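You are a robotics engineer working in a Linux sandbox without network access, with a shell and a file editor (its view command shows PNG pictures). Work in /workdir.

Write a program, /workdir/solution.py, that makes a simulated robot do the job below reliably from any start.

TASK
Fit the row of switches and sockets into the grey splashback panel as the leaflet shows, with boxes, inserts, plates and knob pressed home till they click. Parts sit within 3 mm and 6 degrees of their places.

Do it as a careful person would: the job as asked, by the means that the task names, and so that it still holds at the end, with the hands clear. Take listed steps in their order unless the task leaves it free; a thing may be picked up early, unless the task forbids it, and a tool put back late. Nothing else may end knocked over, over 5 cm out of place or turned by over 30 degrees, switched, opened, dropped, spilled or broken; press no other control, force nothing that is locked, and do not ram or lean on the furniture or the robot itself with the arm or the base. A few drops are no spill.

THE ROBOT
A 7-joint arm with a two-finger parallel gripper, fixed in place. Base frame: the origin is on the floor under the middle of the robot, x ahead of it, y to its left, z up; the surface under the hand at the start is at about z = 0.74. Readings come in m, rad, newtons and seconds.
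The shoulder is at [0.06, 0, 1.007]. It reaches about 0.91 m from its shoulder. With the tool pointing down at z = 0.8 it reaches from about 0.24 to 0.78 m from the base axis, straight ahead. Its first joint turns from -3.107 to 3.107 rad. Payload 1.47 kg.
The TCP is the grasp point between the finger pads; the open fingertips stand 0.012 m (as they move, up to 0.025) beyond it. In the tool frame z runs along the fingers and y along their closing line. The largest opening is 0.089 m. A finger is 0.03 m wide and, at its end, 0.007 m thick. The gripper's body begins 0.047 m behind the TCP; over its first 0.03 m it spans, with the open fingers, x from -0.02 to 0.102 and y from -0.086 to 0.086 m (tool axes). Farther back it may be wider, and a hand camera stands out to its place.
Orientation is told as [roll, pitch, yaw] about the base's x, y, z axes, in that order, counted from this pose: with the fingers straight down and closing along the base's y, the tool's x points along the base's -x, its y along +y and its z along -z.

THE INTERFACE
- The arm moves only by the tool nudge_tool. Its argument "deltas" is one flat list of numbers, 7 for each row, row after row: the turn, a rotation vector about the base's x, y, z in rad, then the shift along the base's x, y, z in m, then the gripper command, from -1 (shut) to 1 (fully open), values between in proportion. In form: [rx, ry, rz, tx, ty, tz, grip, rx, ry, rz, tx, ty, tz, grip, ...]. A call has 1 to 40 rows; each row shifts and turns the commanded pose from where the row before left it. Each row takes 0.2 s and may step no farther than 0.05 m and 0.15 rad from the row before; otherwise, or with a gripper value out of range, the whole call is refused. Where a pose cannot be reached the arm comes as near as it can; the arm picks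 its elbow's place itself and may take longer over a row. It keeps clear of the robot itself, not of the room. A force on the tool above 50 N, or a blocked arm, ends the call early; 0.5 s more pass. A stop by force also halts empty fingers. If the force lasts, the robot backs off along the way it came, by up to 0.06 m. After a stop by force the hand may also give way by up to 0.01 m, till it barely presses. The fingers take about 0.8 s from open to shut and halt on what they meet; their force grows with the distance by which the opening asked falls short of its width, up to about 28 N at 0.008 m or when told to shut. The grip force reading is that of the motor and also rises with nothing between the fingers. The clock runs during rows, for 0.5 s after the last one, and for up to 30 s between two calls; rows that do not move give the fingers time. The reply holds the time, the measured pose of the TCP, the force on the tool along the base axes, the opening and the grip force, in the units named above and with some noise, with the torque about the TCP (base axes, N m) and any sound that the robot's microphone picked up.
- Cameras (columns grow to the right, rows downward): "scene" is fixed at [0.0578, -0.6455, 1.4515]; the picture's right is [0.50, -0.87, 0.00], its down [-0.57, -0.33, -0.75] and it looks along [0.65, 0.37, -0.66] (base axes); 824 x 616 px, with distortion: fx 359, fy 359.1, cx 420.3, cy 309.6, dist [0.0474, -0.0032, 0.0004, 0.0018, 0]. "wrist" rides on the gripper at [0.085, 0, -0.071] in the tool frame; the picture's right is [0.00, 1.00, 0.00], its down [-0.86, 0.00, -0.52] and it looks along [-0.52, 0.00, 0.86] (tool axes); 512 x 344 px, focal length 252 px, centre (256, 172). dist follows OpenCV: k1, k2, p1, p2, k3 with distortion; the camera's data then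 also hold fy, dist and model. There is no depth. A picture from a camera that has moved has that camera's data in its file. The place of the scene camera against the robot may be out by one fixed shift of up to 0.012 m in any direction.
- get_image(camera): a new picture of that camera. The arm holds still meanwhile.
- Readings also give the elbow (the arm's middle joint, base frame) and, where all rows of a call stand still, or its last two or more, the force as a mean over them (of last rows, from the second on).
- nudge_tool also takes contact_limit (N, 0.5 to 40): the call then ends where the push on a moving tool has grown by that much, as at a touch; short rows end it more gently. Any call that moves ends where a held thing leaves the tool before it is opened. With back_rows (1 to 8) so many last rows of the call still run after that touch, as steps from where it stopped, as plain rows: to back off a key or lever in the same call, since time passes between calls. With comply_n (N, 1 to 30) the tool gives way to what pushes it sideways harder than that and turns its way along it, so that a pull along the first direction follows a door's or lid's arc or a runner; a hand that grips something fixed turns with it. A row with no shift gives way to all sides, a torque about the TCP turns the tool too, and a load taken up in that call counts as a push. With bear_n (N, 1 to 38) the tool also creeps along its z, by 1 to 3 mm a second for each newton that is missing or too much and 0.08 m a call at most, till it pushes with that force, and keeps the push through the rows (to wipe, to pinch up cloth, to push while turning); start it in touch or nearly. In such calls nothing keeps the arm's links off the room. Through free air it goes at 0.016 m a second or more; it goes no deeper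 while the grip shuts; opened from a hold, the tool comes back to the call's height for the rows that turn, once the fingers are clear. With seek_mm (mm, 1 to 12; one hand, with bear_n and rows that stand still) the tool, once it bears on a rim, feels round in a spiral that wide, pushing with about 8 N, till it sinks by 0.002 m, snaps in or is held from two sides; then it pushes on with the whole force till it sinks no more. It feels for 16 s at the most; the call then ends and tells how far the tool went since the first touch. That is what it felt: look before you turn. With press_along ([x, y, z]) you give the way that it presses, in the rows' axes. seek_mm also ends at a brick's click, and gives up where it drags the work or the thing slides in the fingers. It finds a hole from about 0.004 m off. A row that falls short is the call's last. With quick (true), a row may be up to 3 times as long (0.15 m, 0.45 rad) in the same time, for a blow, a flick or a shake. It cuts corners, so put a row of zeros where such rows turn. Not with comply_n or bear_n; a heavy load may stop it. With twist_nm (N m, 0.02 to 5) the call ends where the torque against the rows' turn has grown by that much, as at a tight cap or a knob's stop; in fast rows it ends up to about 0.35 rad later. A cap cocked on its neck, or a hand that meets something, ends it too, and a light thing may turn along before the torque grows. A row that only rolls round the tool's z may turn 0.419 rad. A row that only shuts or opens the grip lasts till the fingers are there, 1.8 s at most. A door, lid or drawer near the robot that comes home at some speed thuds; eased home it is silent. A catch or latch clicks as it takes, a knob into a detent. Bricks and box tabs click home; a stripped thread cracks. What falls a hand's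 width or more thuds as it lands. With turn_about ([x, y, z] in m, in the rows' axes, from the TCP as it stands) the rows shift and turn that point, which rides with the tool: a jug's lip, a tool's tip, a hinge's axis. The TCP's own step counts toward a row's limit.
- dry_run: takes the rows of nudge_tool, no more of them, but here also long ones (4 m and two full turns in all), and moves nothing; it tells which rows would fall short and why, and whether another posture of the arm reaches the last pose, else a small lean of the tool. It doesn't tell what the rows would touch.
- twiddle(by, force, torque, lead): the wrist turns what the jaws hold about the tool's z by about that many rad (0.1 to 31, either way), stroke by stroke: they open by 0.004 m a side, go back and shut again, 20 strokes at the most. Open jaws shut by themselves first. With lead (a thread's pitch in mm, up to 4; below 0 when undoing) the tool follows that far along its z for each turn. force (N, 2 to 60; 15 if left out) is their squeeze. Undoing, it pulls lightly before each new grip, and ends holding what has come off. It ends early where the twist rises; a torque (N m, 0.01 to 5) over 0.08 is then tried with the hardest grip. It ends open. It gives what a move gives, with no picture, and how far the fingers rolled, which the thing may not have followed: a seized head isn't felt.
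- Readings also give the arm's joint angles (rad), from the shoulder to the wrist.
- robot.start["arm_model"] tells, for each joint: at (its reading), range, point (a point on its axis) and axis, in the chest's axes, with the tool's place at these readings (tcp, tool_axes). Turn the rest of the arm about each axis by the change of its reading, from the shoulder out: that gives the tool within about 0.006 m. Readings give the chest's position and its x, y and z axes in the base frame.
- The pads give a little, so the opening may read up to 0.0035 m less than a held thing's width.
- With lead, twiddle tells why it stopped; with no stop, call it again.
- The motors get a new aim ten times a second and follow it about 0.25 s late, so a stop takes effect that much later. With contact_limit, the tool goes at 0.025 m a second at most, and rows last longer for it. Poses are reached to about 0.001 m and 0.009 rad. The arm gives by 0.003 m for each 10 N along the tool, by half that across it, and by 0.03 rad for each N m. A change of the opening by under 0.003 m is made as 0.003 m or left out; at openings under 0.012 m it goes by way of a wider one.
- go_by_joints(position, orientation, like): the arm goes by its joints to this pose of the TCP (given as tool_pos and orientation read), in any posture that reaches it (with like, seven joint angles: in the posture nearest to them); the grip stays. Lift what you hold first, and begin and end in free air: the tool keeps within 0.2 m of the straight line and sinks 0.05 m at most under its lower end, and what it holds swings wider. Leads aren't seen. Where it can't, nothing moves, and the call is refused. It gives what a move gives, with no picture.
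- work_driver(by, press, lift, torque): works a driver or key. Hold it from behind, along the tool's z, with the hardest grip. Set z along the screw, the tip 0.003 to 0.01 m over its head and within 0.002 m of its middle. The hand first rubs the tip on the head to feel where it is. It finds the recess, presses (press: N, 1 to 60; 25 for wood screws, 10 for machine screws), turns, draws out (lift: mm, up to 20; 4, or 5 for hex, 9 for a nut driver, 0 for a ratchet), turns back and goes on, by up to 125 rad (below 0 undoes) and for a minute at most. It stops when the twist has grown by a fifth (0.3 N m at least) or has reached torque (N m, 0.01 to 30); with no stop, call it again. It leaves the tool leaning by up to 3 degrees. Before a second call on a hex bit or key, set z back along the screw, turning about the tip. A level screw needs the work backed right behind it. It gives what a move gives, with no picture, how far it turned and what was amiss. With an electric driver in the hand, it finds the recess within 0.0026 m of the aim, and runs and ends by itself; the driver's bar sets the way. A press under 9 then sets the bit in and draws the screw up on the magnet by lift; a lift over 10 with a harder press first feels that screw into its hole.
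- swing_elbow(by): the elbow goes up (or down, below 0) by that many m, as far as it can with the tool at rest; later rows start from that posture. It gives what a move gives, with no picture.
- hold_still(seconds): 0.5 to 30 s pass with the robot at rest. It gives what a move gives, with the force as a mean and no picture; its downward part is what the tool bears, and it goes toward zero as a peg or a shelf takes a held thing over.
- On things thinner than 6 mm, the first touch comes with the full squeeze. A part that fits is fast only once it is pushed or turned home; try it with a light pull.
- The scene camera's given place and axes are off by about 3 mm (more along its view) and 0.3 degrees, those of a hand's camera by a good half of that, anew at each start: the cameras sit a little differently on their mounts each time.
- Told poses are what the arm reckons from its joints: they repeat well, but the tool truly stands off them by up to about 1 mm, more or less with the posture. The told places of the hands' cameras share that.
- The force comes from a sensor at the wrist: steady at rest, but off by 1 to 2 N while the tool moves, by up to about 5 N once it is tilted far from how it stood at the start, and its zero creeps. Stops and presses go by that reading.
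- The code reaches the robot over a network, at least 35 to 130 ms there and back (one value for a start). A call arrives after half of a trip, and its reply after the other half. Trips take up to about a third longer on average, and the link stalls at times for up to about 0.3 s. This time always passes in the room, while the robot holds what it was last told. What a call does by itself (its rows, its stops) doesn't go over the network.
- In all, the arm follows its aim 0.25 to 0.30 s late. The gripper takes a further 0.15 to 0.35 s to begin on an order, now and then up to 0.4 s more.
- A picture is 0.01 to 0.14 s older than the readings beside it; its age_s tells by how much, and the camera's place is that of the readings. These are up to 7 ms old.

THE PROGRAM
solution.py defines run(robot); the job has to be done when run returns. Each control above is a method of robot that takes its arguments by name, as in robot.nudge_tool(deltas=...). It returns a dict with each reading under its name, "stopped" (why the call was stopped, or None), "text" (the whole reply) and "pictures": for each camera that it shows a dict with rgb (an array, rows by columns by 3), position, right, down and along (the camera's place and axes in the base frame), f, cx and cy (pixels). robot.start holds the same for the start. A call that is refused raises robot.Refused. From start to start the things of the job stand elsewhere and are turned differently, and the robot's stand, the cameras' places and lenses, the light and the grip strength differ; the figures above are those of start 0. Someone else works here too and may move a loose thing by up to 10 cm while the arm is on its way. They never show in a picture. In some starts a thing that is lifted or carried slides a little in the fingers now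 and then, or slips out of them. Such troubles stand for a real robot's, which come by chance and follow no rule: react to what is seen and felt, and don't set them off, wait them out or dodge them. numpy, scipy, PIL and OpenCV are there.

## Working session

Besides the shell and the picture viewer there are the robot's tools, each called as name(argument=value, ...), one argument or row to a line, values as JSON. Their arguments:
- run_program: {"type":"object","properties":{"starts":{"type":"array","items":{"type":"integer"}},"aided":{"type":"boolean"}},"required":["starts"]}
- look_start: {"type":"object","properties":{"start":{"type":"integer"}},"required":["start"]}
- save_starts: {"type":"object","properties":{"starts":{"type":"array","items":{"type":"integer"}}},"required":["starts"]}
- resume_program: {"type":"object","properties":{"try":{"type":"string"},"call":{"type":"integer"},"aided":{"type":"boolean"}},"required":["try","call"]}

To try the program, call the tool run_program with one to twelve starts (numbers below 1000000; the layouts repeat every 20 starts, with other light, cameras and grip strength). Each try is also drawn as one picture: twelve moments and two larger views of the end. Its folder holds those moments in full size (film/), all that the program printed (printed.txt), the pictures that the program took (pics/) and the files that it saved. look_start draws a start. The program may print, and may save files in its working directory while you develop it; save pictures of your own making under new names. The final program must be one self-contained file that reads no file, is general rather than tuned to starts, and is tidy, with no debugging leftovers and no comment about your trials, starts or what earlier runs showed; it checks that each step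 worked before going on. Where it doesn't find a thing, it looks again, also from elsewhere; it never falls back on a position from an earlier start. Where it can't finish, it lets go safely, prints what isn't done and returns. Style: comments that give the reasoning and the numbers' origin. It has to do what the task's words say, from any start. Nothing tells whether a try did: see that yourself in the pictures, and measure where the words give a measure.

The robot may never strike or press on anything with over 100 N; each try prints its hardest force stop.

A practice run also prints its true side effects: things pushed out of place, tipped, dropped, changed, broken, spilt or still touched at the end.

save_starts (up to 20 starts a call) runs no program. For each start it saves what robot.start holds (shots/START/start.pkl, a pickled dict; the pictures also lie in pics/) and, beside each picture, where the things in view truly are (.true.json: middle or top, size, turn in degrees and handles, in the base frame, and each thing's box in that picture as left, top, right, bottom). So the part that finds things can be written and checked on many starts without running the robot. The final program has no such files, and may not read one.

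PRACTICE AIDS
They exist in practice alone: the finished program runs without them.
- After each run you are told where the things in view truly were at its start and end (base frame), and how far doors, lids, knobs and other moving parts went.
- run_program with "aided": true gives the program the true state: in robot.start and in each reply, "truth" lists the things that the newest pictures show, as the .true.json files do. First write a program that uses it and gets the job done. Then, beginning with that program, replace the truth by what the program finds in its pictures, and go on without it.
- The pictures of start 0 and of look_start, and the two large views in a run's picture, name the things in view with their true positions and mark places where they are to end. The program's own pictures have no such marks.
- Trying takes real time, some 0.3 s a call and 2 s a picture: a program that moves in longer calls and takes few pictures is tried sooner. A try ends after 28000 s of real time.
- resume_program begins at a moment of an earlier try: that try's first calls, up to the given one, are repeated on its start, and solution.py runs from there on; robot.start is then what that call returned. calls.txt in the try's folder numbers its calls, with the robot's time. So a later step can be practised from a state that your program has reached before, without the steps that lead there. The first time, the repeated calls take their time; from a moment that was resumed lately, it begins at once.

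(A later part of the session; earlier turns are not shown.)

```bash
cd /workdir && wc -l src/*.py && cat tmp/mk.sh && cat src/00_head.py src/10_arm.py
```

```text
   60 src/00_head.py
  177 src/10_arm.py
  178 src/20_parts.py
  270 src/30_vision.py
   59 src/35_measure.py
  166 src/40_bench.py
  177 src/50_handle.py
  190 src/60_fit.py
 1277 total
#!/bin/bash
# usage: mk.sh [-r RUN CALL] [experiment.py ...] -> solution.py = library + harness (+ experiment)
cd /workdir
cat src/[0-8]*.py tmp/dev.py > solution.py
if [ "$1" = "-r" ]; then echo "_RESUME=('$2',$3)" >> solution.py; shift 3; fi
if [ $# -gt 0 ]; then cat "$@" >> solution.py; fi
python3 -c "import ast;ast.parse(open('/workdir/solution.py').read())"
"""Fit a row of four switches and sockets into the splashback panel, as its leaflet shows.

Everything is found with the hand camera.  The panel is fixed, so it is measured once, from
several sides, which also calibrates the camera's mount.  Each loose part is then looked at just
before it is gripped, measured again in the fingers above its place, lowered by feel, pressed
home and checked.  Lengths are in m, angles in rad, forces in N, all in the base frame unless
said otherwise.
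"""
from collections import namedtuple
from itertools import product

import cv2
import numpy as np
from scipy.spatial import Delaunay
from scipy.spatial.transform import Rotation

UP = np.array([0.0, 0.0, 1.0])


def rot(vector):
    return Rotation.from_rotvec(vector).as_matrix()


def rot_z(angle):
    c, s = np.cos(angle), np.sin(angle)
    return np.array([[c, -s, 0.0], [s, c, 0.0], [0.0, 0.0, 1.0]])


def turn_between(R_from, R_to):
    return Rotation.from_matrix(R_to @ R_from.T).as_rotvec()


def unit(angle):
    return np.array([np.cos(angle), np.sin(angle), 0.0])


def wrap(angle, period=2 * np.pi):
    return (angle + period / 2) % period - period / 2


def at_height(p, z):
    return np.array([p[0], p[1], z])


class Trouble(Exception):
    """A step did not come out as it should."""


class Missing(Trouble):
    """A part is not to be found, or cannot be got at."""


class Dropped(Trouble):
    """A part has left the fingers."""

    def __init__(self, thing):
        super().__init__(f"the {thing.kind.name} slipped out of the fingers")
        self.thing = thing


# ---------------------------------------------------------------------------------------------
# The arm.  Link lengths are those of robot.start["arm_model"].
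# ---------------------------------------------------------------------------------------------
SHOULDER = np.array([0.06, 0.0, 1.007])
ARM_LENGTH = 0.649          # shoulder to wrist joint with the elbow straight
HAND_LENGTH = 0.247         # wrist joint to TCP along the tool's z ...
HAND_OFFSET = 0.076         # ... and across it
TWIST_LIMIT = 2.9           # the last joint ends at 3.05 either way
MAX_OPENING = 0.0889
CAMERA_AT = np.array([0.085, 0.0, -0.071])
CAMERA_ALONG = np.array([-0.5176, 0.0, 0.8556])
ZERO_ORIENTATION = np.diag([-1.0, 1.0, -1.0])


def tool_axes(heading, lean=0.0, toward=None):
    """Fingers down with the camera on the `heading` side, their tips then swung by `lean`."""
    d = unit(heading if toward is None else toward)
    return rot(lean * np.cross(d, UP)) @ rot_z(heading) @ np.diag([1.0, -1.0, -1.0])


def azimuth(p):
    return np.arctan2(p[1] - SHOULDER[1], p[0] - SHOULDER[0])


def radius(p):
    return np.hypot(p[0] - SHOULDER[0], p[1] - SHOULDER[1])


def to_polar(p, R):
    """A pose as azimuth, radius, height, lean (2) and twist: what is safe to interpolate,
    since the arm then swings round its stand and never winds its last joint past the end."""
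    az = azimuth(p)
    local = rot_z(-az) @ R
    axis = np.cross(-UP, local[:, 2])
    lean = axis / np.sinc(np.arccos(np.clip(-local[2, 2], -1, 1)) / np.pi)
    x = rot(-lean) @ local[:, 0]
    return np.array([az, radius(p), p[2], lean[0], lean[1], np.arctan2(x[1], x[0])])


def from_polar(c):
    p = at_height(SHOULDER + c[1] * unit(c[0]), c[2])
    return p, rot_z(c[0]) @ rot([c[3], c[4], 0.0]) @ tool_axes(c[5])


def reachable(p, R, spare=0.008):
    wrist = p - HAND_LENGTH * R[:, 2] - SHOULDER
    along = wrist @ R[:, 2]
    across = np.linalg.norm(wrist - along * R[:, 2])
    return (np.hypot(along, across - HAND_OFFSET) < ARM_LENGTH - spare and radius(p) > 0.24
            and abs(to_polar(p, R)[5]) < TWIST_LIMIT)


def tip_length(opening):
    """How far the fingertips stand beyond the TCP.  They ride on 55 mm links, which gives the
    told 12 mm when open and 25 mm near shut."""
    return np.sqrt(0.055 ** 2 - (opening / 2 - 0.009) ** 2) - 0.030


def hand_points(opening):
    """Points on the outside of the fingers, the housing and the camera, in the tool's axes.
    A finger is 7 mm thick at its tip and, with its link, 0.45 mm thicker for each mm behind."""
    tip, points = tip_length(opening), []
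    for side in (-1, 1):
        for x in np.linspace(-0.015, 0.015, 5):
            points.append((x, side * opening / 2, tip))
            points += [(x, side * (opening / 2 + 0.007 + 0.45 * back), tip - back)
                       for back in (0.0, 0.01, 0.02, 0.03, 0.04, 0.05, 0.065, 0.08)]
    for x, half, z in ((-0.027, 0.052, -0.047), (0.027, 0.052, -0.047), (-0.056, 0.04, -0.08),
                       (-0.056, 0.04, -0.12), (0.07, 0.022, -0.06), (0.102, 0.022, -0.062),
                       (0.113, 0.022, -0.095), (0.06, 0.05, -0.16)):
        points += [(x, y, z) for y in np.linspace(-half, half, 5)]
    return np.array(points)


class Arm:
    """Moves to absolute poses.  The robot only takes steps, so the pose aimed at is kept here."""

    def __init__(self, robot):
        self.robot = robot
        self.grip = 1.0
        self.clicks = 0                 # catches heard to take, less those heard to let go
        self.read(robot.start)
        self.aim = self.p, self.R

    def read(self, reply):
        self.reply = reply
        self.p = np.array(reply["tool_pos"])
        self.R = Rotation.from_euler("xyz", reply["orientation"]).as_matrix() @ ZERO_ORIENTATION
        self.opening = reply["opening"]
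        self.force = np.array(reply["contact_force"])
        heard = str(reply.get("heard"))
        self.clicks += heard.count("snap") + heard.count("click") - heard.count("pop")

    @property
    def tip_height(self):
        return self.p[2] + tip_length(self.opening) * self.R[2, 2]

    def send(self, rows, **options):
        """Runs rows of (turn, shift); tells whether all of them ran."""
        for first in range(0, len(rows), 40):
            deltas = [float(x) for row in rows[first:first + 40] for x in (*row, self.grip)]
            self.read(self.robot.nudge_tool(deltas=deltas, **options))
            if self.reply["stopped"]:
                self.aim = self.p, self.R
                return False
        # Where the arm stands further from the aim than its load explains, the aim is wrong.
        give = 0.0015 + 0.0005 * np.linalg.norm(self.force)
        if (np.linalg.norm(self.p - self.aim[0]) > give
                or np.linalg.norm(turn_between(self.R, self.aim[1])) > 12 * give):
            self.aim = self.p, self.R
        return True

    def follow(self, poses, step=0.04, **options):
        rows = []
        for p, R in poses:
            shift, turn = p - self.aim[0], turn_between(self.aim[1], R)
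            n = int(max(np.linalg.norm(shift) / step, np.linalg.norm(turn) / 0.14)) + 1
            rows += [np.r_[turn, shift] / n] * n
            self.aim = p, R
        return self.send(rows, **options)

    def line(self, p, R=None, **options):
        return self.follow([(p, self.aim[1] if R is None else R)], **options)

    def rise(self, by, **options):
        return self.line(self.aim[0] + by * UP, **options)

    def feel_down(self, by, limit=4.0, step=0.003):
        """Goes down slowly; tells whether it got all the way without touching anything.  A stop
        comes about one step late, which adds 3 N for each mm of the step."""
        return self.rise(-by, step=step, contact_limit=limit)

    def settle(self, p, R):
        """Takes out what the arm is off by.  Its motors move in steps of about 0.5 mm."""
        for attempt in range(4):
            self.aim = self.p, self.R if attempt == 0 else R
            if not self.line(p, R, step=0.015) or np.linalg.norm((p - self.p)[:2]) < 0.0004:
                break

    def press(self, forces, done):
        """Pushes down with one force after the other until done(); gives the tips' height then.
        The arm gives up to 0.55 mm for each newton, and a quarter of that outward: so the push
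        slants inward, and its aim is taken back at the end."""
        along = -UP - 0.23 * unit(azimuth(self.p))
        for force in forces:
            self.send([np.zeros(6)] * 4, bear_n=force, press_along=[float(x) for x in along])
            log('    bear', force, self.tip_height, self.force)
            if done():
                break
        height = self.tip_height
        self.send([np.r_[0, 0, 0, -0.00055 * max(self.force[2], 0.0) * along] / 3] * 3)
        self.aim = self.p, self.R
        return height

    def rub(self, radius):
        """Drags what is under the fingertips round a circle.  Friction keeps the push sideways
        to about the 4 N that they bear with, which is too little to unseat anything."""
        path = [np.zeros(3)] * 3 + [radius * unit(a) for a in np.linspace(0, 2 * np.pi, 13)]
        self.send([np.r_[0, 0, 0, b - a] for a, b in zip(path, path[1:] + path[:1])], bear_n=4.0)
        self.aim = self.p, self.R

    def set_opening(self, opening):
        grip = float(np.clip(2 * opening / MAX_OPENING - 1, -1, 1))
        if grip != self.grip:
            self.grip = grip
            self.send([np.zeros(6)])

    def unwind(self, p):
        """Takes the plain posture at p: elbow up, camera outward, last joint in mid range."""
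        R = tool_axes(azimuth(p))
        orientation = Rotation.from_matrix(R @ ZERO_ORIENTATION).as_euler("xyz")
        self.read(self.robot.go_by_joints(
            position=[float(x) for x in p], orientation=[float(x) for x in orientation],
            like=[float(azimuth(p)), 0.0, 0.0, 1.9, 0.0, 1.3, 0.0]))
        self.aim = self.p, self.R
```

```bash
cd /workdir && cat src/20_parts.py src/30_vision.py
```

```text
# ---------------------------------------------------------------------------------------------
# The parts.  Sizes are those of the kit (standard 71 mm pitch, 68 mm holes, 55 mm plates).
# A part's origin is the middle of its underside; fitted, its x runs along the row to the right.
# ---------------------------------------------------------------------------------------------
TABLE = 0.74
PANEL_HEIGHT = 0.057        # a 12 mm board on 45 mm battens
SLOTS = 0.071 * np.array([-1.5, -0.5, 0.5, 1.5])

# Mixes of R, G, B that are higher on a thing than round it.
WHITE, DARK = (0.0, 0.3, 0.7), (-0.3, -0.4, -0.3)
RED, GREEN, BLUE = (1.0, -1.0, 0.0), (-1.0, 1.0, 0.0), (-1.0, 0.0, 1.0)
METAL, BRASS = (-0.7, 0.0, 1.0), (1.0, 0.0, -1.0)


def flat_distance(q, half):
    """From points to a circle or rectangle round the origin; below zero inside it."""
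    if np.isscalar(half):
        return np.hypot(q[..., 0], q[..., 1]) - half
    x, y = np.abs(q[..., 0]) - half[0], np.abs(q[..., 1]) - half[1]
    return np.hypot(np.maximum(x, 0), np.maximum(y, 0)) + np.minimum(np.maximum(x, y), 0)


def ground_grid(centre, span, cell, z):
    ticks = cell * np.arange(-int(span / cell), int(span / cell) + 1)
    return np.stack(np.meshgrid(centre[0] + ticks, centre[1] + ticks, [z]), -1)[:, :, 0]


class Outline:
    """The upright wall of a solid (or of a hole in it), as points with outward normals."""

    def __init__(self, half, foot, top, mix, hole=False, x=0.0, slope=0.0, spacing=0.004):
        self.half, self.top, self.mix, self.hole = half, top, mix, hole
        self.middle = np.array([x, 0.0, 0.0])
        if np.isscalar(half):
            angles = np.linspace(0, 2 * np.pi, max(int(2 * np.pi * half / spacing), 32), False)
            normals = np.c_[np.cos(angles), np.sin(angles)]
            points = half * normals
        else:
            points, normals = [], []
            for n in np.array([[1, 0], [0, 1], [-1, 0], [0, -1]]):
                t = n[::-1]
                length = abs(t @ half) - 0.003          # corners are blurred: keep off them
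                for s in np.linspace(-length, length, int(2 * length / spacing) + 1):
                    points.append(n * half + s * t)
                    normals.append(n)
        self.feet = np.c_[points, np.full(len(points), foot)] + self.middle
        self.tops = np.c_[self.feet[:, :2], top + slope * self.feet[:, 1]]
        self.normals = np.c_[np.array(normals) * (-1 if hole else 1), np.zeros(len(points))]

    def distance(self, q):
        return flat_distance(q - self.middle, self.half) * (-1 if self.hole else 1)


class Face:
    """The marks on a part's top, which tell what it is and which way round it lies: spots of
    (x, y, radius or half sides) in which `mix` is high, within `half` of the middle."""

    def __init__(self, half, z, mix, spots):
        grid = ground_grid((0, 0), 0.028, 0.0015, z).reshape(-1, 3)
        self.points, self.mix = grid[flat_distance(grid, half) < 0], mix
        gap = np.min([flat_distance(self.points - [x, y, 0], size) for x, y, size in spots], 0)
        self.pattern = np.clip(0.5 - gap / 0.004, 0, 1)     # soft, as the pictures are


# How a part is fitted.  It is gripped over `width` with the fingertips `tips` above its
# underside, which they must leave free for what it goes into.  That underside may land on the rim
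# of its place at height `rim` above the bench, is past that at `caught`, is let go at `release`
# and ends up at `seat`.  It is pressed home, fingers `spread` apart, on a face `pad` above it.
Fit = namedtuple("Fit", "width tips rim caught release seat spread pad")


class Kind:
    """What is known of a kind of part.  `half` is its radius or its half sides, `colour` the
    class of its top, `ways` how many of its four quarter turns fit its place."""

    def __init__(self, name, half, height, colour, outlines, face=None, ways=4, fit=None):
        self.name, self.half, self.height, self.fit = name, half, height, fit
        self.colour, self.outlines, self.face, self.ways = colour, outlines, face, ways
        self.round = np.isscalar(half)
        self.repeats = np.pi / 2 if self.round or half[0] == half[1] else np.pi


def insert_kind(colour, mix, top, marks=None):
    face = marks and Face((0.018, 0.018), 0.036, *marks)
    return Kind(colour + " insert", (0.035, 0.035), 0.036 if marks else 0.052, colour,
                [Outline((0.0207, 0.0207), 0.0265, top, mix),
                 Outline((0.0349, 0.0349), 0.0246, 0.026, METAL)], face, 2 if marks else 4,
                Fit(0.0415, 0.028, 0.059, 0.053, 0.0365, 0.035, 0.0 if marks else 0.015, 0.0362))


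def plate_kind(name, top, face, ways, slope=0.0, rim=0.0713, spread=0.0):
    return Kind(name + " plate", (0.0275, 0.0275), top + 0.0275 * slope, "white",
                [Outline((0.0274, 0.0274), 0.0005, top, WHITE, slope=slope)], face, ways,
                Fit(0.055, 0.0065, rim, 0.0699, 0.0653, 0.064, spread, top))


def pair(x, radius):
    return [(-x, 0.0, radius), (x, 0.0, radius)]


PANEL = Kind("panel", (0.18, 0.07), PANEL_HEIGHT, "slate",
             [Outline((0.18, 0.07), 0.045, PANEL_HEIGHT, BLUE, spacing=0.008)]
             + [Outline(0.0337, 0.045, PANEL_HEIGHT, BLUE, hole=True, x=x, spacing=0.006)
                for x in SLOTS])
BOX = Kind("box", 0.035, 0.037, "orange", [Outline(0.035, 0.036, 0.037, RED)],
           fit=Fit(0.0695, 0.022, 0.057, 0.025, 0.023, 0.0217, 0.0, 0.0035))
# Held by its rim a box swings at a touch, and let fall askew it can slip right through its hole.
# So it is fitted from inside: fingertips on its floor, knuckles spread against its mouth.  These
# are the openings with which the fingers go in, at which they halt, and that is asked of them.
BOX_ENTRY, BOX_HOLD, BOX_SPREAD = 0.024, 0.0325, 0.04
INSERTS = [insert_kind("red", RED, 0.036, (WHITE, [(0.0, 0.0, (0.0135, 0.0063))])),
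           insert_kind("blue", BLUE, 0.036),
           insert_kind("black", DARK, 0.035, (BRASS, pair(0.0095, 0.004))),
           insert_kind("green", GREEN, 0.035, (WHITE, pair(0.012, 0.005)))]
FRAME = Kind("cover frame", (0.1475, 0.041), 0.012, "white",
             [Outline((0.1477, 0.0412), 0.001, 0.012, WHITE, spacing=0.008)]
             + [Outline((0.028, 0.028), 0.004, 0.012, WHITE, hole=True, x=x, spacing=0.008)
                for x in SLOTS], ways=2,
             fit=Fit(0.015, 0.0075, 0.072, 0.068, 0.0655, 0.057, 0.0, 0.012))
PLATES = [plate_kind("rocker", 0.0138, Face((0.024, 0.024), 0.0135, RED,
                                            [(0.0, -0.02, (0.006, 0.0015))]), 1, slope=0.045),
          plate_kind("dimmer", 0.0125, Face((0.023, 0.023), 0.0125, DARK, [(0.0, 0.0, 0.004)]), 4,
                     rim=0.08, spread=0.015),
          plate_kind("socket", 0.0153, Face(0.014, 0.0085, DARK, pair(0.0095, 0.0025)), 2),
          plate_kind("aerial", 0.0153, Face((0.023, 0.023), 0.0153, DARK, pair(0.012, 0.0063)), 2)]
KNOB = Kind("knob", 0.016, 0.015, "white", [Outline(0.0158, 0.0005, 0.014, WHITE)],
            fit=Fit(0.0315, 0.003, 0.087, 0.084, 0.0783, 0.077, 0.0, 0.0148))
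# From close by the knob's wall mirrors the bench, and only its top disc has clear edges.
CLOSE_UP = {KNOB: Kind("knob", 0.016, 0.015, "white", [Outline(0.0145, 0.0145, 0.015, WHITE)])}
# The leaflet is an A3 sheet on a stand.  All that lies behind it counts as part of it.
LEAFLET = Kind("leaflet", (0.22, 0.16), 0.005, "white", [])
LEAFLET_SLOPE = np.radians(60)


class Thing:
    """A part of some kind at some pose."""

    def __init__(self, kind, p, R):
        self.kind, self.p, self.R = kind, np.array(p, float), R
        self.visible = 0.0      # the share of its outline that the last picture showed,
        self.match = 0.0        # the share of that which lay on an edge,
        self.likeness = 0.0     # and how like this kind its top looked

    @property
    def score(self):
        return self.match * min(self.likeness / 0.7, 1.0) * (0.8 + 0.2 * self.visible)

    @property
    def yaw(self):
        return np.arctan2(self.R[1, 0], self.R[0, 0])

    def world(self, points):
        return self.p + np.asarray(points) @ self.R.T

    def local(self, points):
        return (np.asarray(points) - self.p) @ self.R

    def moved(self, p, R):
        """Where it is when the frame that its pose is told in stands at p, R."""
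        return Thing(self.kind, p + R @ self.p, R @ self.R)

    def seen_from(self, p, R):
        return Thing(self.kind, (self.p - p) @ R, R.T @ self.R)

    def corners(self):
        half = np.ones(2) * self.kind.half
        count = 2 + int(half[0] / 0.02)
        return self.world([(x, y, 0.0) for x in np.linspace(-half[0], half[0], count)
                           for y in (-half[1], 0.0, half[1])])

    def distance(self, points):
        """From points to the prism round this thing; below zero inside it."""
        q = self.local(points)
        flat = flat_distance(q, self.kind.half)
        above = q[..., 2] - self.kind.height
        return np.where(above > 0, np.hypot(np.maximum(flat, 0), above), flat)


# ---------------------------------------------------------------------------------------------
# Seeing.  Colour only proposes places; a part counts as found where its outline fits the edges.
# ---------------------------------------------------------------------------------------------
BENCH_TINT = np.array([1.13, 1.0, 0.84])    # the bench's colour where the white parts are neutral


def sample(image, uv):
    flat = np.asarray(uv, np.float32).reshape(-1, 2)
    pad = np.zeros((512 - len(flat) % 512, 2), np.float32)  # remap wants a modest 2-D map
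    out = cv2.remap(image, np.vstack([flat, pad]).reshape(-1, 512, 2), None, cv2.INTER_LINEAR,
                    borderMode=cv2.BORDER_CONSTANT)
    return out.reshape(-1, *image.shape[2:])[:len(flat)].reshape(np.shape(uv)[:-1] + image.shape[2:])


def bench_colour(rgb):
    """The median of the brownish pixels."""
    pixels = cv2.GaussianBlur(rgb.astype(np.float32), (0, 0), 1.5)[::3, ::3].reshape(-1, 3) + 1
    warmth = pixels[:, 0] / pixels[:, 2]
    brown = (warmth > 1.17) & (warmth < 1.8) & (pixels[:, 1] > 30) & (pixels[:, 1] > pixels[:, 2])
    return np.median(pixels[brown] if brown.sum() > 200 else pixels, axis=0)


def screened(points, eye, screen):
    """Which of the points a thing hides from an eye above it."""
    rise = (screen.p[2] + screen.kind.height - points[..., 2]) / (eye[2] - points[..., 2])
    return (rise > 0) & np.any([screen.distance(points + (share * rise)[..., None] * (eye - points))
                                < 0.001 for share in (0.33, 0.66, 0.98)], axis=0)


class View:
    """A picture of the hand camera, with the camera's pose and the fingers masked out."""

    def __init__(self, picture, tool, opening, gains=1.0, mount=np.zeros(6)):
        self.picture = picture
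        self.f = picture["f"]
        self.centre = np.array([picture["cx"], picture["cy"]]) - 0.5    # counted to pixel middles
        self.set_mount(mount)
        rgb = picture["rgb"].astype(np.float32) * np.float32(gains)
        self.rgb = cv2.GaussianBlur(rgb / np.float32(bench_colour(rgb)[1]), (0, 0), 0.7)
        self.level = cv2.GaussianBlur(self.rgb.mean(2), (0, 0), 3) + 0.15
        self.channels = cv2.split(cv2.GaussianBlur(self.rgb, (0, 0), 1.0) + 0.03)
        self.mixes = {}
        self.tool, self.opening, self.between_fingers = tool, opening, False
        clear = np.zeros(rgb.shape[:2], np.uint8)
        clear[3:-3, 3:-3] = 1
        half, tip = opening / 2, tip_length(opening)
        pad = [(half, tip), (half + 0.007, tip), (half, tip - 0.04), (half + 0.015, tip - 0.04)]
        link = [(half - 0.002, tip - 0.038), (half + 0.015, tip - 0.038), (half + 0.04, -0.055),
                (max(half - 0.02, 0), -0.055)]
        for side in (-1, 1):
            for profile in (pad, link):
                corners = np.array([(x, side * y, z) for y, z in profile for x in (-0.015, 0.015)])
                uv = self.project(tool[0] + corners @ tool[1].T)
                cv2.fillConvexPoly(clear, cv2.convexHull(np.round(uv).astype(np.int32)), 0)
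        self.clear = cv2.erode(clear, np.ones((7, 7), np.uint8)).astype(np.float32)

    def show_between_fingers(self):
        """For a held part: the camera looks between the pads, so they hide nothing there."""
        self.between_fingers = True

    def set_mount(self, mount):
        """Corrects the told pose by a shift and a turn in the camera's own axes."""
        axes = np.array([self.picture[k] for k in ("right", "down", "along")]).T
        self.at = self.picture["position"] + axes @ mount[:3]
        self.axes = axes @ rot(mount[3:])

    def project(self, points):
        q = (points - self.at) @ self.axes
        return self.centre + self.f * q[..., :2] / np.maximum(q[..., 2:], 1e-3)

    def slopes(self, points):
        """Pixels moved per metre of each point's shift: an array (..., 2, 3)."""
        q = (points - self.at) @ self.axes
        depth = np.maximum(q[..., 2], 1e-3)[..., None, None]
        return self.f / depth * (self.axes.T[:2] - q[..., :2, None] / depth * self.axes.T[2])

    def sees(self, points, screens=()):
        seen = sample(self.clear, self.project(points)) > 0.9
        if self.between_fingers:
            q = (points - self.tool[0]) @ self.tool[1]
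            seen |= (np.abs(q[..., 1]) < self.opening / 2 + 0.002) & (np.abs(q[..., 0]) < 0.03)
        for screen in screens:
            seen &= ~screened(points, self.at, screen)
        return seen

    def mix(self, weights):
        """A colour mix and its gradient, the latter relative to the brightness thereabouts."""
        if weights not in self.mixes:
            image = self.rgb @ np.float32(weights)
            soft = cv2.GaussianBlur(image, (0, 0), 0.9)
            gradient = np.dstack([cv2.Sobel(soft, -1, 1, 0), cv2.Sobel(soft, -1, 0, 1)])
            self.mixes[weights] = image, gradient / (8 * self.level[..., None])
        return self.mixes[weights]

    def colour_class(self, name):
        """1 where a pixel has that colour.  The bounds lie about midway between the classes."""
        r, g, b = self.channels
        neutral = (b > 0.87 * r) & (b < 1.2 * r)
        found = {"orange": (r > 1.9 * g) & (b < 0.72 * g + 0.03),
                 "red": (r > 1.6 * g) & (b > 0.75 * g),
                 "blue": (b > 1.8 * r) & (b > 1.3 * g),
                 "green": (g > 1.35 * r) & (g > 1.15 * b),
                 "black": neutral & (g < 0.85),
                 "white": neutral & (g > 0.9),
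                 "slate": (b > 1.12 * r) & (b < 1.7 * r)}[name]
        return found * self.clear

    def rim(self, thing, outline):
        """The outline as seen from here.  A wall that faces the camera shows its foot and, if it
        looks wide enough, its top; any other only its top.  Gives these points, their numbers
        on the outline and their outward normals in the picture."""
        tops, feet = thing.world(outline.tops), thing.world(outline.feet)
        normals = outline.normals @ thing.R.T
        sight = self.at - tops
        facing = np.sum(normals * sight, 1)
        slopes = self.slopes(tops)
        along = np.einsum("nij,nj->ni", slopes, np.cross(thing.R[:, 2], normals))
        across = along[:, ::-1] * [1, -1] / np.linalg.norm(along, axis=1)[:, None]
        across *= np.sign(np.einsum("ni,nij,nj->n", across, slopes, normals))[:, None]
        width = np.einsum("ni,nij,nj->n", across, slopes, feet - tops)
        show_top, show_foot = (facing < 0) | (width > 3), facing > 0
        if outline.hole and np.isscalar(outline.half):      # at its sides the near rim hides it
            show_foot = facing > 0.5 * np.linalg.norm(sight[:, :2], axis=1)
        numbers = np.r_[np.flatnonzero(show_top), np.flatnonzero(show_foot)]
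        return np.vstack([tops[show_top], feet[show_foot]]), numbers, across[numbers]

    def edges(self, thing, reach, screens=()):
        """For each visible outline point: the point, the pixels it moves outward per metre, the
        way to the nearest strong edge (within about `reach` pixels), that edge's strength and
        the point's number."""
        found = [(np.zeros((0, 3)), np.zeros((0, 3)), np.zeros(0), np.zeros(0), np.zeros(0))]
        steps = np.arange(-reach - 1.5, reach + 1.6, 0.5)
        for i, outline in enumerate(thing.kind.outlines):
            points, numbers, across = self.rim(thing, outline)
            keep = self.sees(points, screens)
            if not keep.any():
                continue
            points, across = points[keep], across[keep]
            uv = self.project(points)
            grid = uv[:, None] + steps[None, :, None] * across[:, None]
            side = across[:, None, ::-1] * [1, -1]
            profile = sum(sample(self.mix(outline.mix)[0], grid + s * side) for s in (-1, 0, 1)) / 3
            drop = (profile[:, :-2] - profile[:, 2:]) / sample(self.level, uv)[:, None]
            inner = drop[:, 1:-1]
            peaks = (inner >= drop[:, :-2]) & (inner >= drop[:, 2:])
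            k = np.argmax(inner * peaks * np.exp(-0.5 * (steps[2:-2] / reach) ** 2), axis=1)
            rows = np.arange(len(k))
            before, best, after = (drop[rows, k + j] for j in range(3))
            shift = 0.5 * (before - after) / np.minimum(before - 2 * best + after, -1e-6)
            found.append((points, np.einsum("ni,nij->nj", across, self.slopes(points)),
                          steps[2:-2][k] + 0.5 * np.clip(shift, -1, 1), best * peaks[rows, k],
                          1000 * i + numbers[keep]))
        return [np.concatenate(column) for column in zip(*found)]

    def fit(self, thing, freedom=None, screens=(), reaches=(4, 3, 2, 1.5, 1.5)):
        """Moves the thing onto the edges.  `freedom` is how far it may plausibly be off along
        and about its own axes; by default it lies flat at its height."""
        if freedom is None:
            freedom = (0.01, 0.01, 0, 0, 0, 0 if thing.kind.round else 0.2)
        freedom, moved = np.array(freedom), np.zeros(6)
        for reach in reaches:
            points, slopes, gaps, strengths, numbers = self.edges(thing, reach, screens)
            A = np.c_[slopes @ thing.R, np.cross(points - thing.p, slopes) @ thing.R] * freedom
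            step = robust_step(A, gaps, strengths, reach, moved)
            moved += step
            thing.p = thing.p + thing.R @ (freedom * step)[:3]
            thing.R = thing.R @ rot((freedom * step)[3:])
        good = (np.abs(gaps - A @ step) < 0.9) & (strengths > 0.025)
        thing.visible = len(set(numbers)) / sum(len(o.tops) for o in thing.kind.outlines)
        thing.match = (len(set(numbers[good])) / max(len(set(numbers)), 1)
                       * min(thing.visible / 0.6, 1))
        return thing

    def likeness(self, thing, screens=()):
        """How well the thing's top shows its marks (a correlation), or else its plain colour."""
        face, top = thing.kind.face, thing.kind.outlines[0]
        if face is None:
            inside = (top.tops - top.middle) * [0.8, 0.8, 1]
            if np.max(top.half) > 0.1:
                inside = top.tops - 0.006 * top.normals
            points = thing.world(inside)
            points = points[self.sees(points, screens)]
            shown = sample(self.colour_class(thing.kind.colour), self.project(points))
            return shown.mean() if len(points) > 4 else 0.0
        points = thing.world(face.points)
        seen = self.sees(points, screens)
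        if face.pattern[seen].sum() < 0.7 * face.pattern.sum():
            return 0.0
        uv = self.project(points[seen])
        both = np.c_[sample(self.mix(face.mix)[0], uv) / sample(self.level, uv).mean(),
                     face.pattern[seen]]
        shading = np.c_[face.points[seen, :2], np.ones(len(uv))]
        shown, pattern = (both - shading @ np.linalg.lstsq(shading, both, rcond=None)[0]).T
        return shown @ pattern / np.sqrt((shown @ shown + len(uv) * 0.01 ** 2) * (pattern @ pattern))

    def place_near(self, kind, p, yaws, span, screens=()):
        """The best pose of a flat-lying part within `span` of p, by the gradient on its outline."""
        cell = max(1.3 * np.linalg.norm(p - self.at) / self.f, span / 14)
        shifts = ground_grid((0, 0), span, cell, 0.0).reshape(-1, 3)
        best, best_score = None, -np.inf
        for yaw in yaws:
            thing, score = Thing(kind, p, rot_z(yaw)), 0.0
            for outline in kind.outlines:
                points, _, across = self.rim(thing, outline)
                uv = self.project(points + shifts[:, None])
                gradient = sample(self.mix(outline.mix)[1], uv)
                drop = -np.sum(gradient * across, -1)
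                vote = drop * np.abs(drop) / (np.sum(gradient ** 2, -1) + 0.03 ** 2)
                score = score + (vote * sample(self.clear, uv)) @ self.sees(points, screens)
            if score.max() > best_score:
                best, best_score = Thing(kind, p + shifts[score.argmax()], thing.R), score.max()
        return best

    def proposals(self, kind, centre, span, z, yaws):
        """Poses round `centre` where a patch of the kind's colour and shape lies, best first."""
        shape = kind.outlines[0]
        cell = np.clip(np.max(shape.half) / 8, 0.002, 0.005)
        ground = ground_grid(centre, span, cell, z)
        uv = self.project(ground + shape.top * UP)
        patch, seen = sample(self.colour_class(kind.colour), uv), sample(self.clear, uv)
        around = ground_grid((0, 0), np.linalg.norm(shape.half) + 0.025, cell, 0.0)
        scores = []
        for yaw in yaws:
            gap = np.max([o.distance(around @ rot_z(yaw)) for o in kind.outlines
                          if o is shape or o.hole], axis=0)
            inside, outside = np.float32(gap < 0), np.float32((gap > 0.007) & (gap < 0.018))
            scores.append(cv2.filter2D(patch, -1, inside)
                          / np.maximum(cv2.filter2D(seen, -1, inside), 0.7 * inside.sum())
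                          - 0.7 * cv2.filter2D(patch, -1, outside / outside.sum()))
        score = cv2.GaussianBlur(np.max(scores, 0), (0, 0), 1)
        peaks = (score > 0.3) & (score >= cv2.dilate(score, np.ones((11, 11), np.uint8)))
        best = np.argsort(-score[peaks])[:16]
        return zip(ground[peaks][best], yaws[np.argmax(scores, 0)[peaks][best]])

    def find(self, kinds, centre, span, z, screens=()):
        """The parts of these kinds, which share an outline, that lie flat at height z round
        `centre`, best first."""
        shape = kinds[-1]
        step = 0.01 / np.max(shape.half)
        yaws = np.zeros(1) if shape.round else np.arange(0, shape.repeats, step)
        tries = [0.0] if shape.round else step * np.linspace(-1, 1, 9)
        things = []
        for p, yaw in self.proposals(shape, centre, span, z, yaws):
            rough = self.fit(self.place_near(shape, p, yaw + tries, 0.012, screens), screens=screens)
            if rough.match < 0.3:
                continue
            options = [Thing(kind, rough.p, rough.R @ rot_z(quarter * np.pi / 2)) for kind in kinds
                       for quarter in range(4 // kind.ways if kind.face else 1)]
            thing = self.fit(max(options, key=lambda t: self.likeness(t, screens)), screens=screens)
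            thing.likeness = self.likeness(thing, screens)
            if thing.match > 0.4 and thing.likeness > 0.3:
                things.append(thing)
        things.sort(key=lambda t: -t.match)
        return [t for i, t in enumerate(things) if all(u.distance(t.p) > 0 for u in things[:i])]


def edge_weights(gaps, strengths, reach):
    """One over the variance (0.4 pixels each) for clear edges, less for faint and stray ones."""
    return np.clip(strengths / 0.05, 0, 1) ** 2 / 0.4 ** 2 / (1 + (gaps / (0.35 * reach)) ** 2) ** 2


def robust_step(A, gaps, strengths, reach, so_far):
    """Reweighted least squares, for unknowns scaled to a spread of one about their start."""
    step = np.zeros(len(so_far))
    for _ in range(4):
        weighted = A.T * edge_weights(gaps - A @ step, strengths, reach)
        step = np.linalg.solve(weighted @ A + np.eye(len(step)), weighted @ gaps - so_far)
    return step
```

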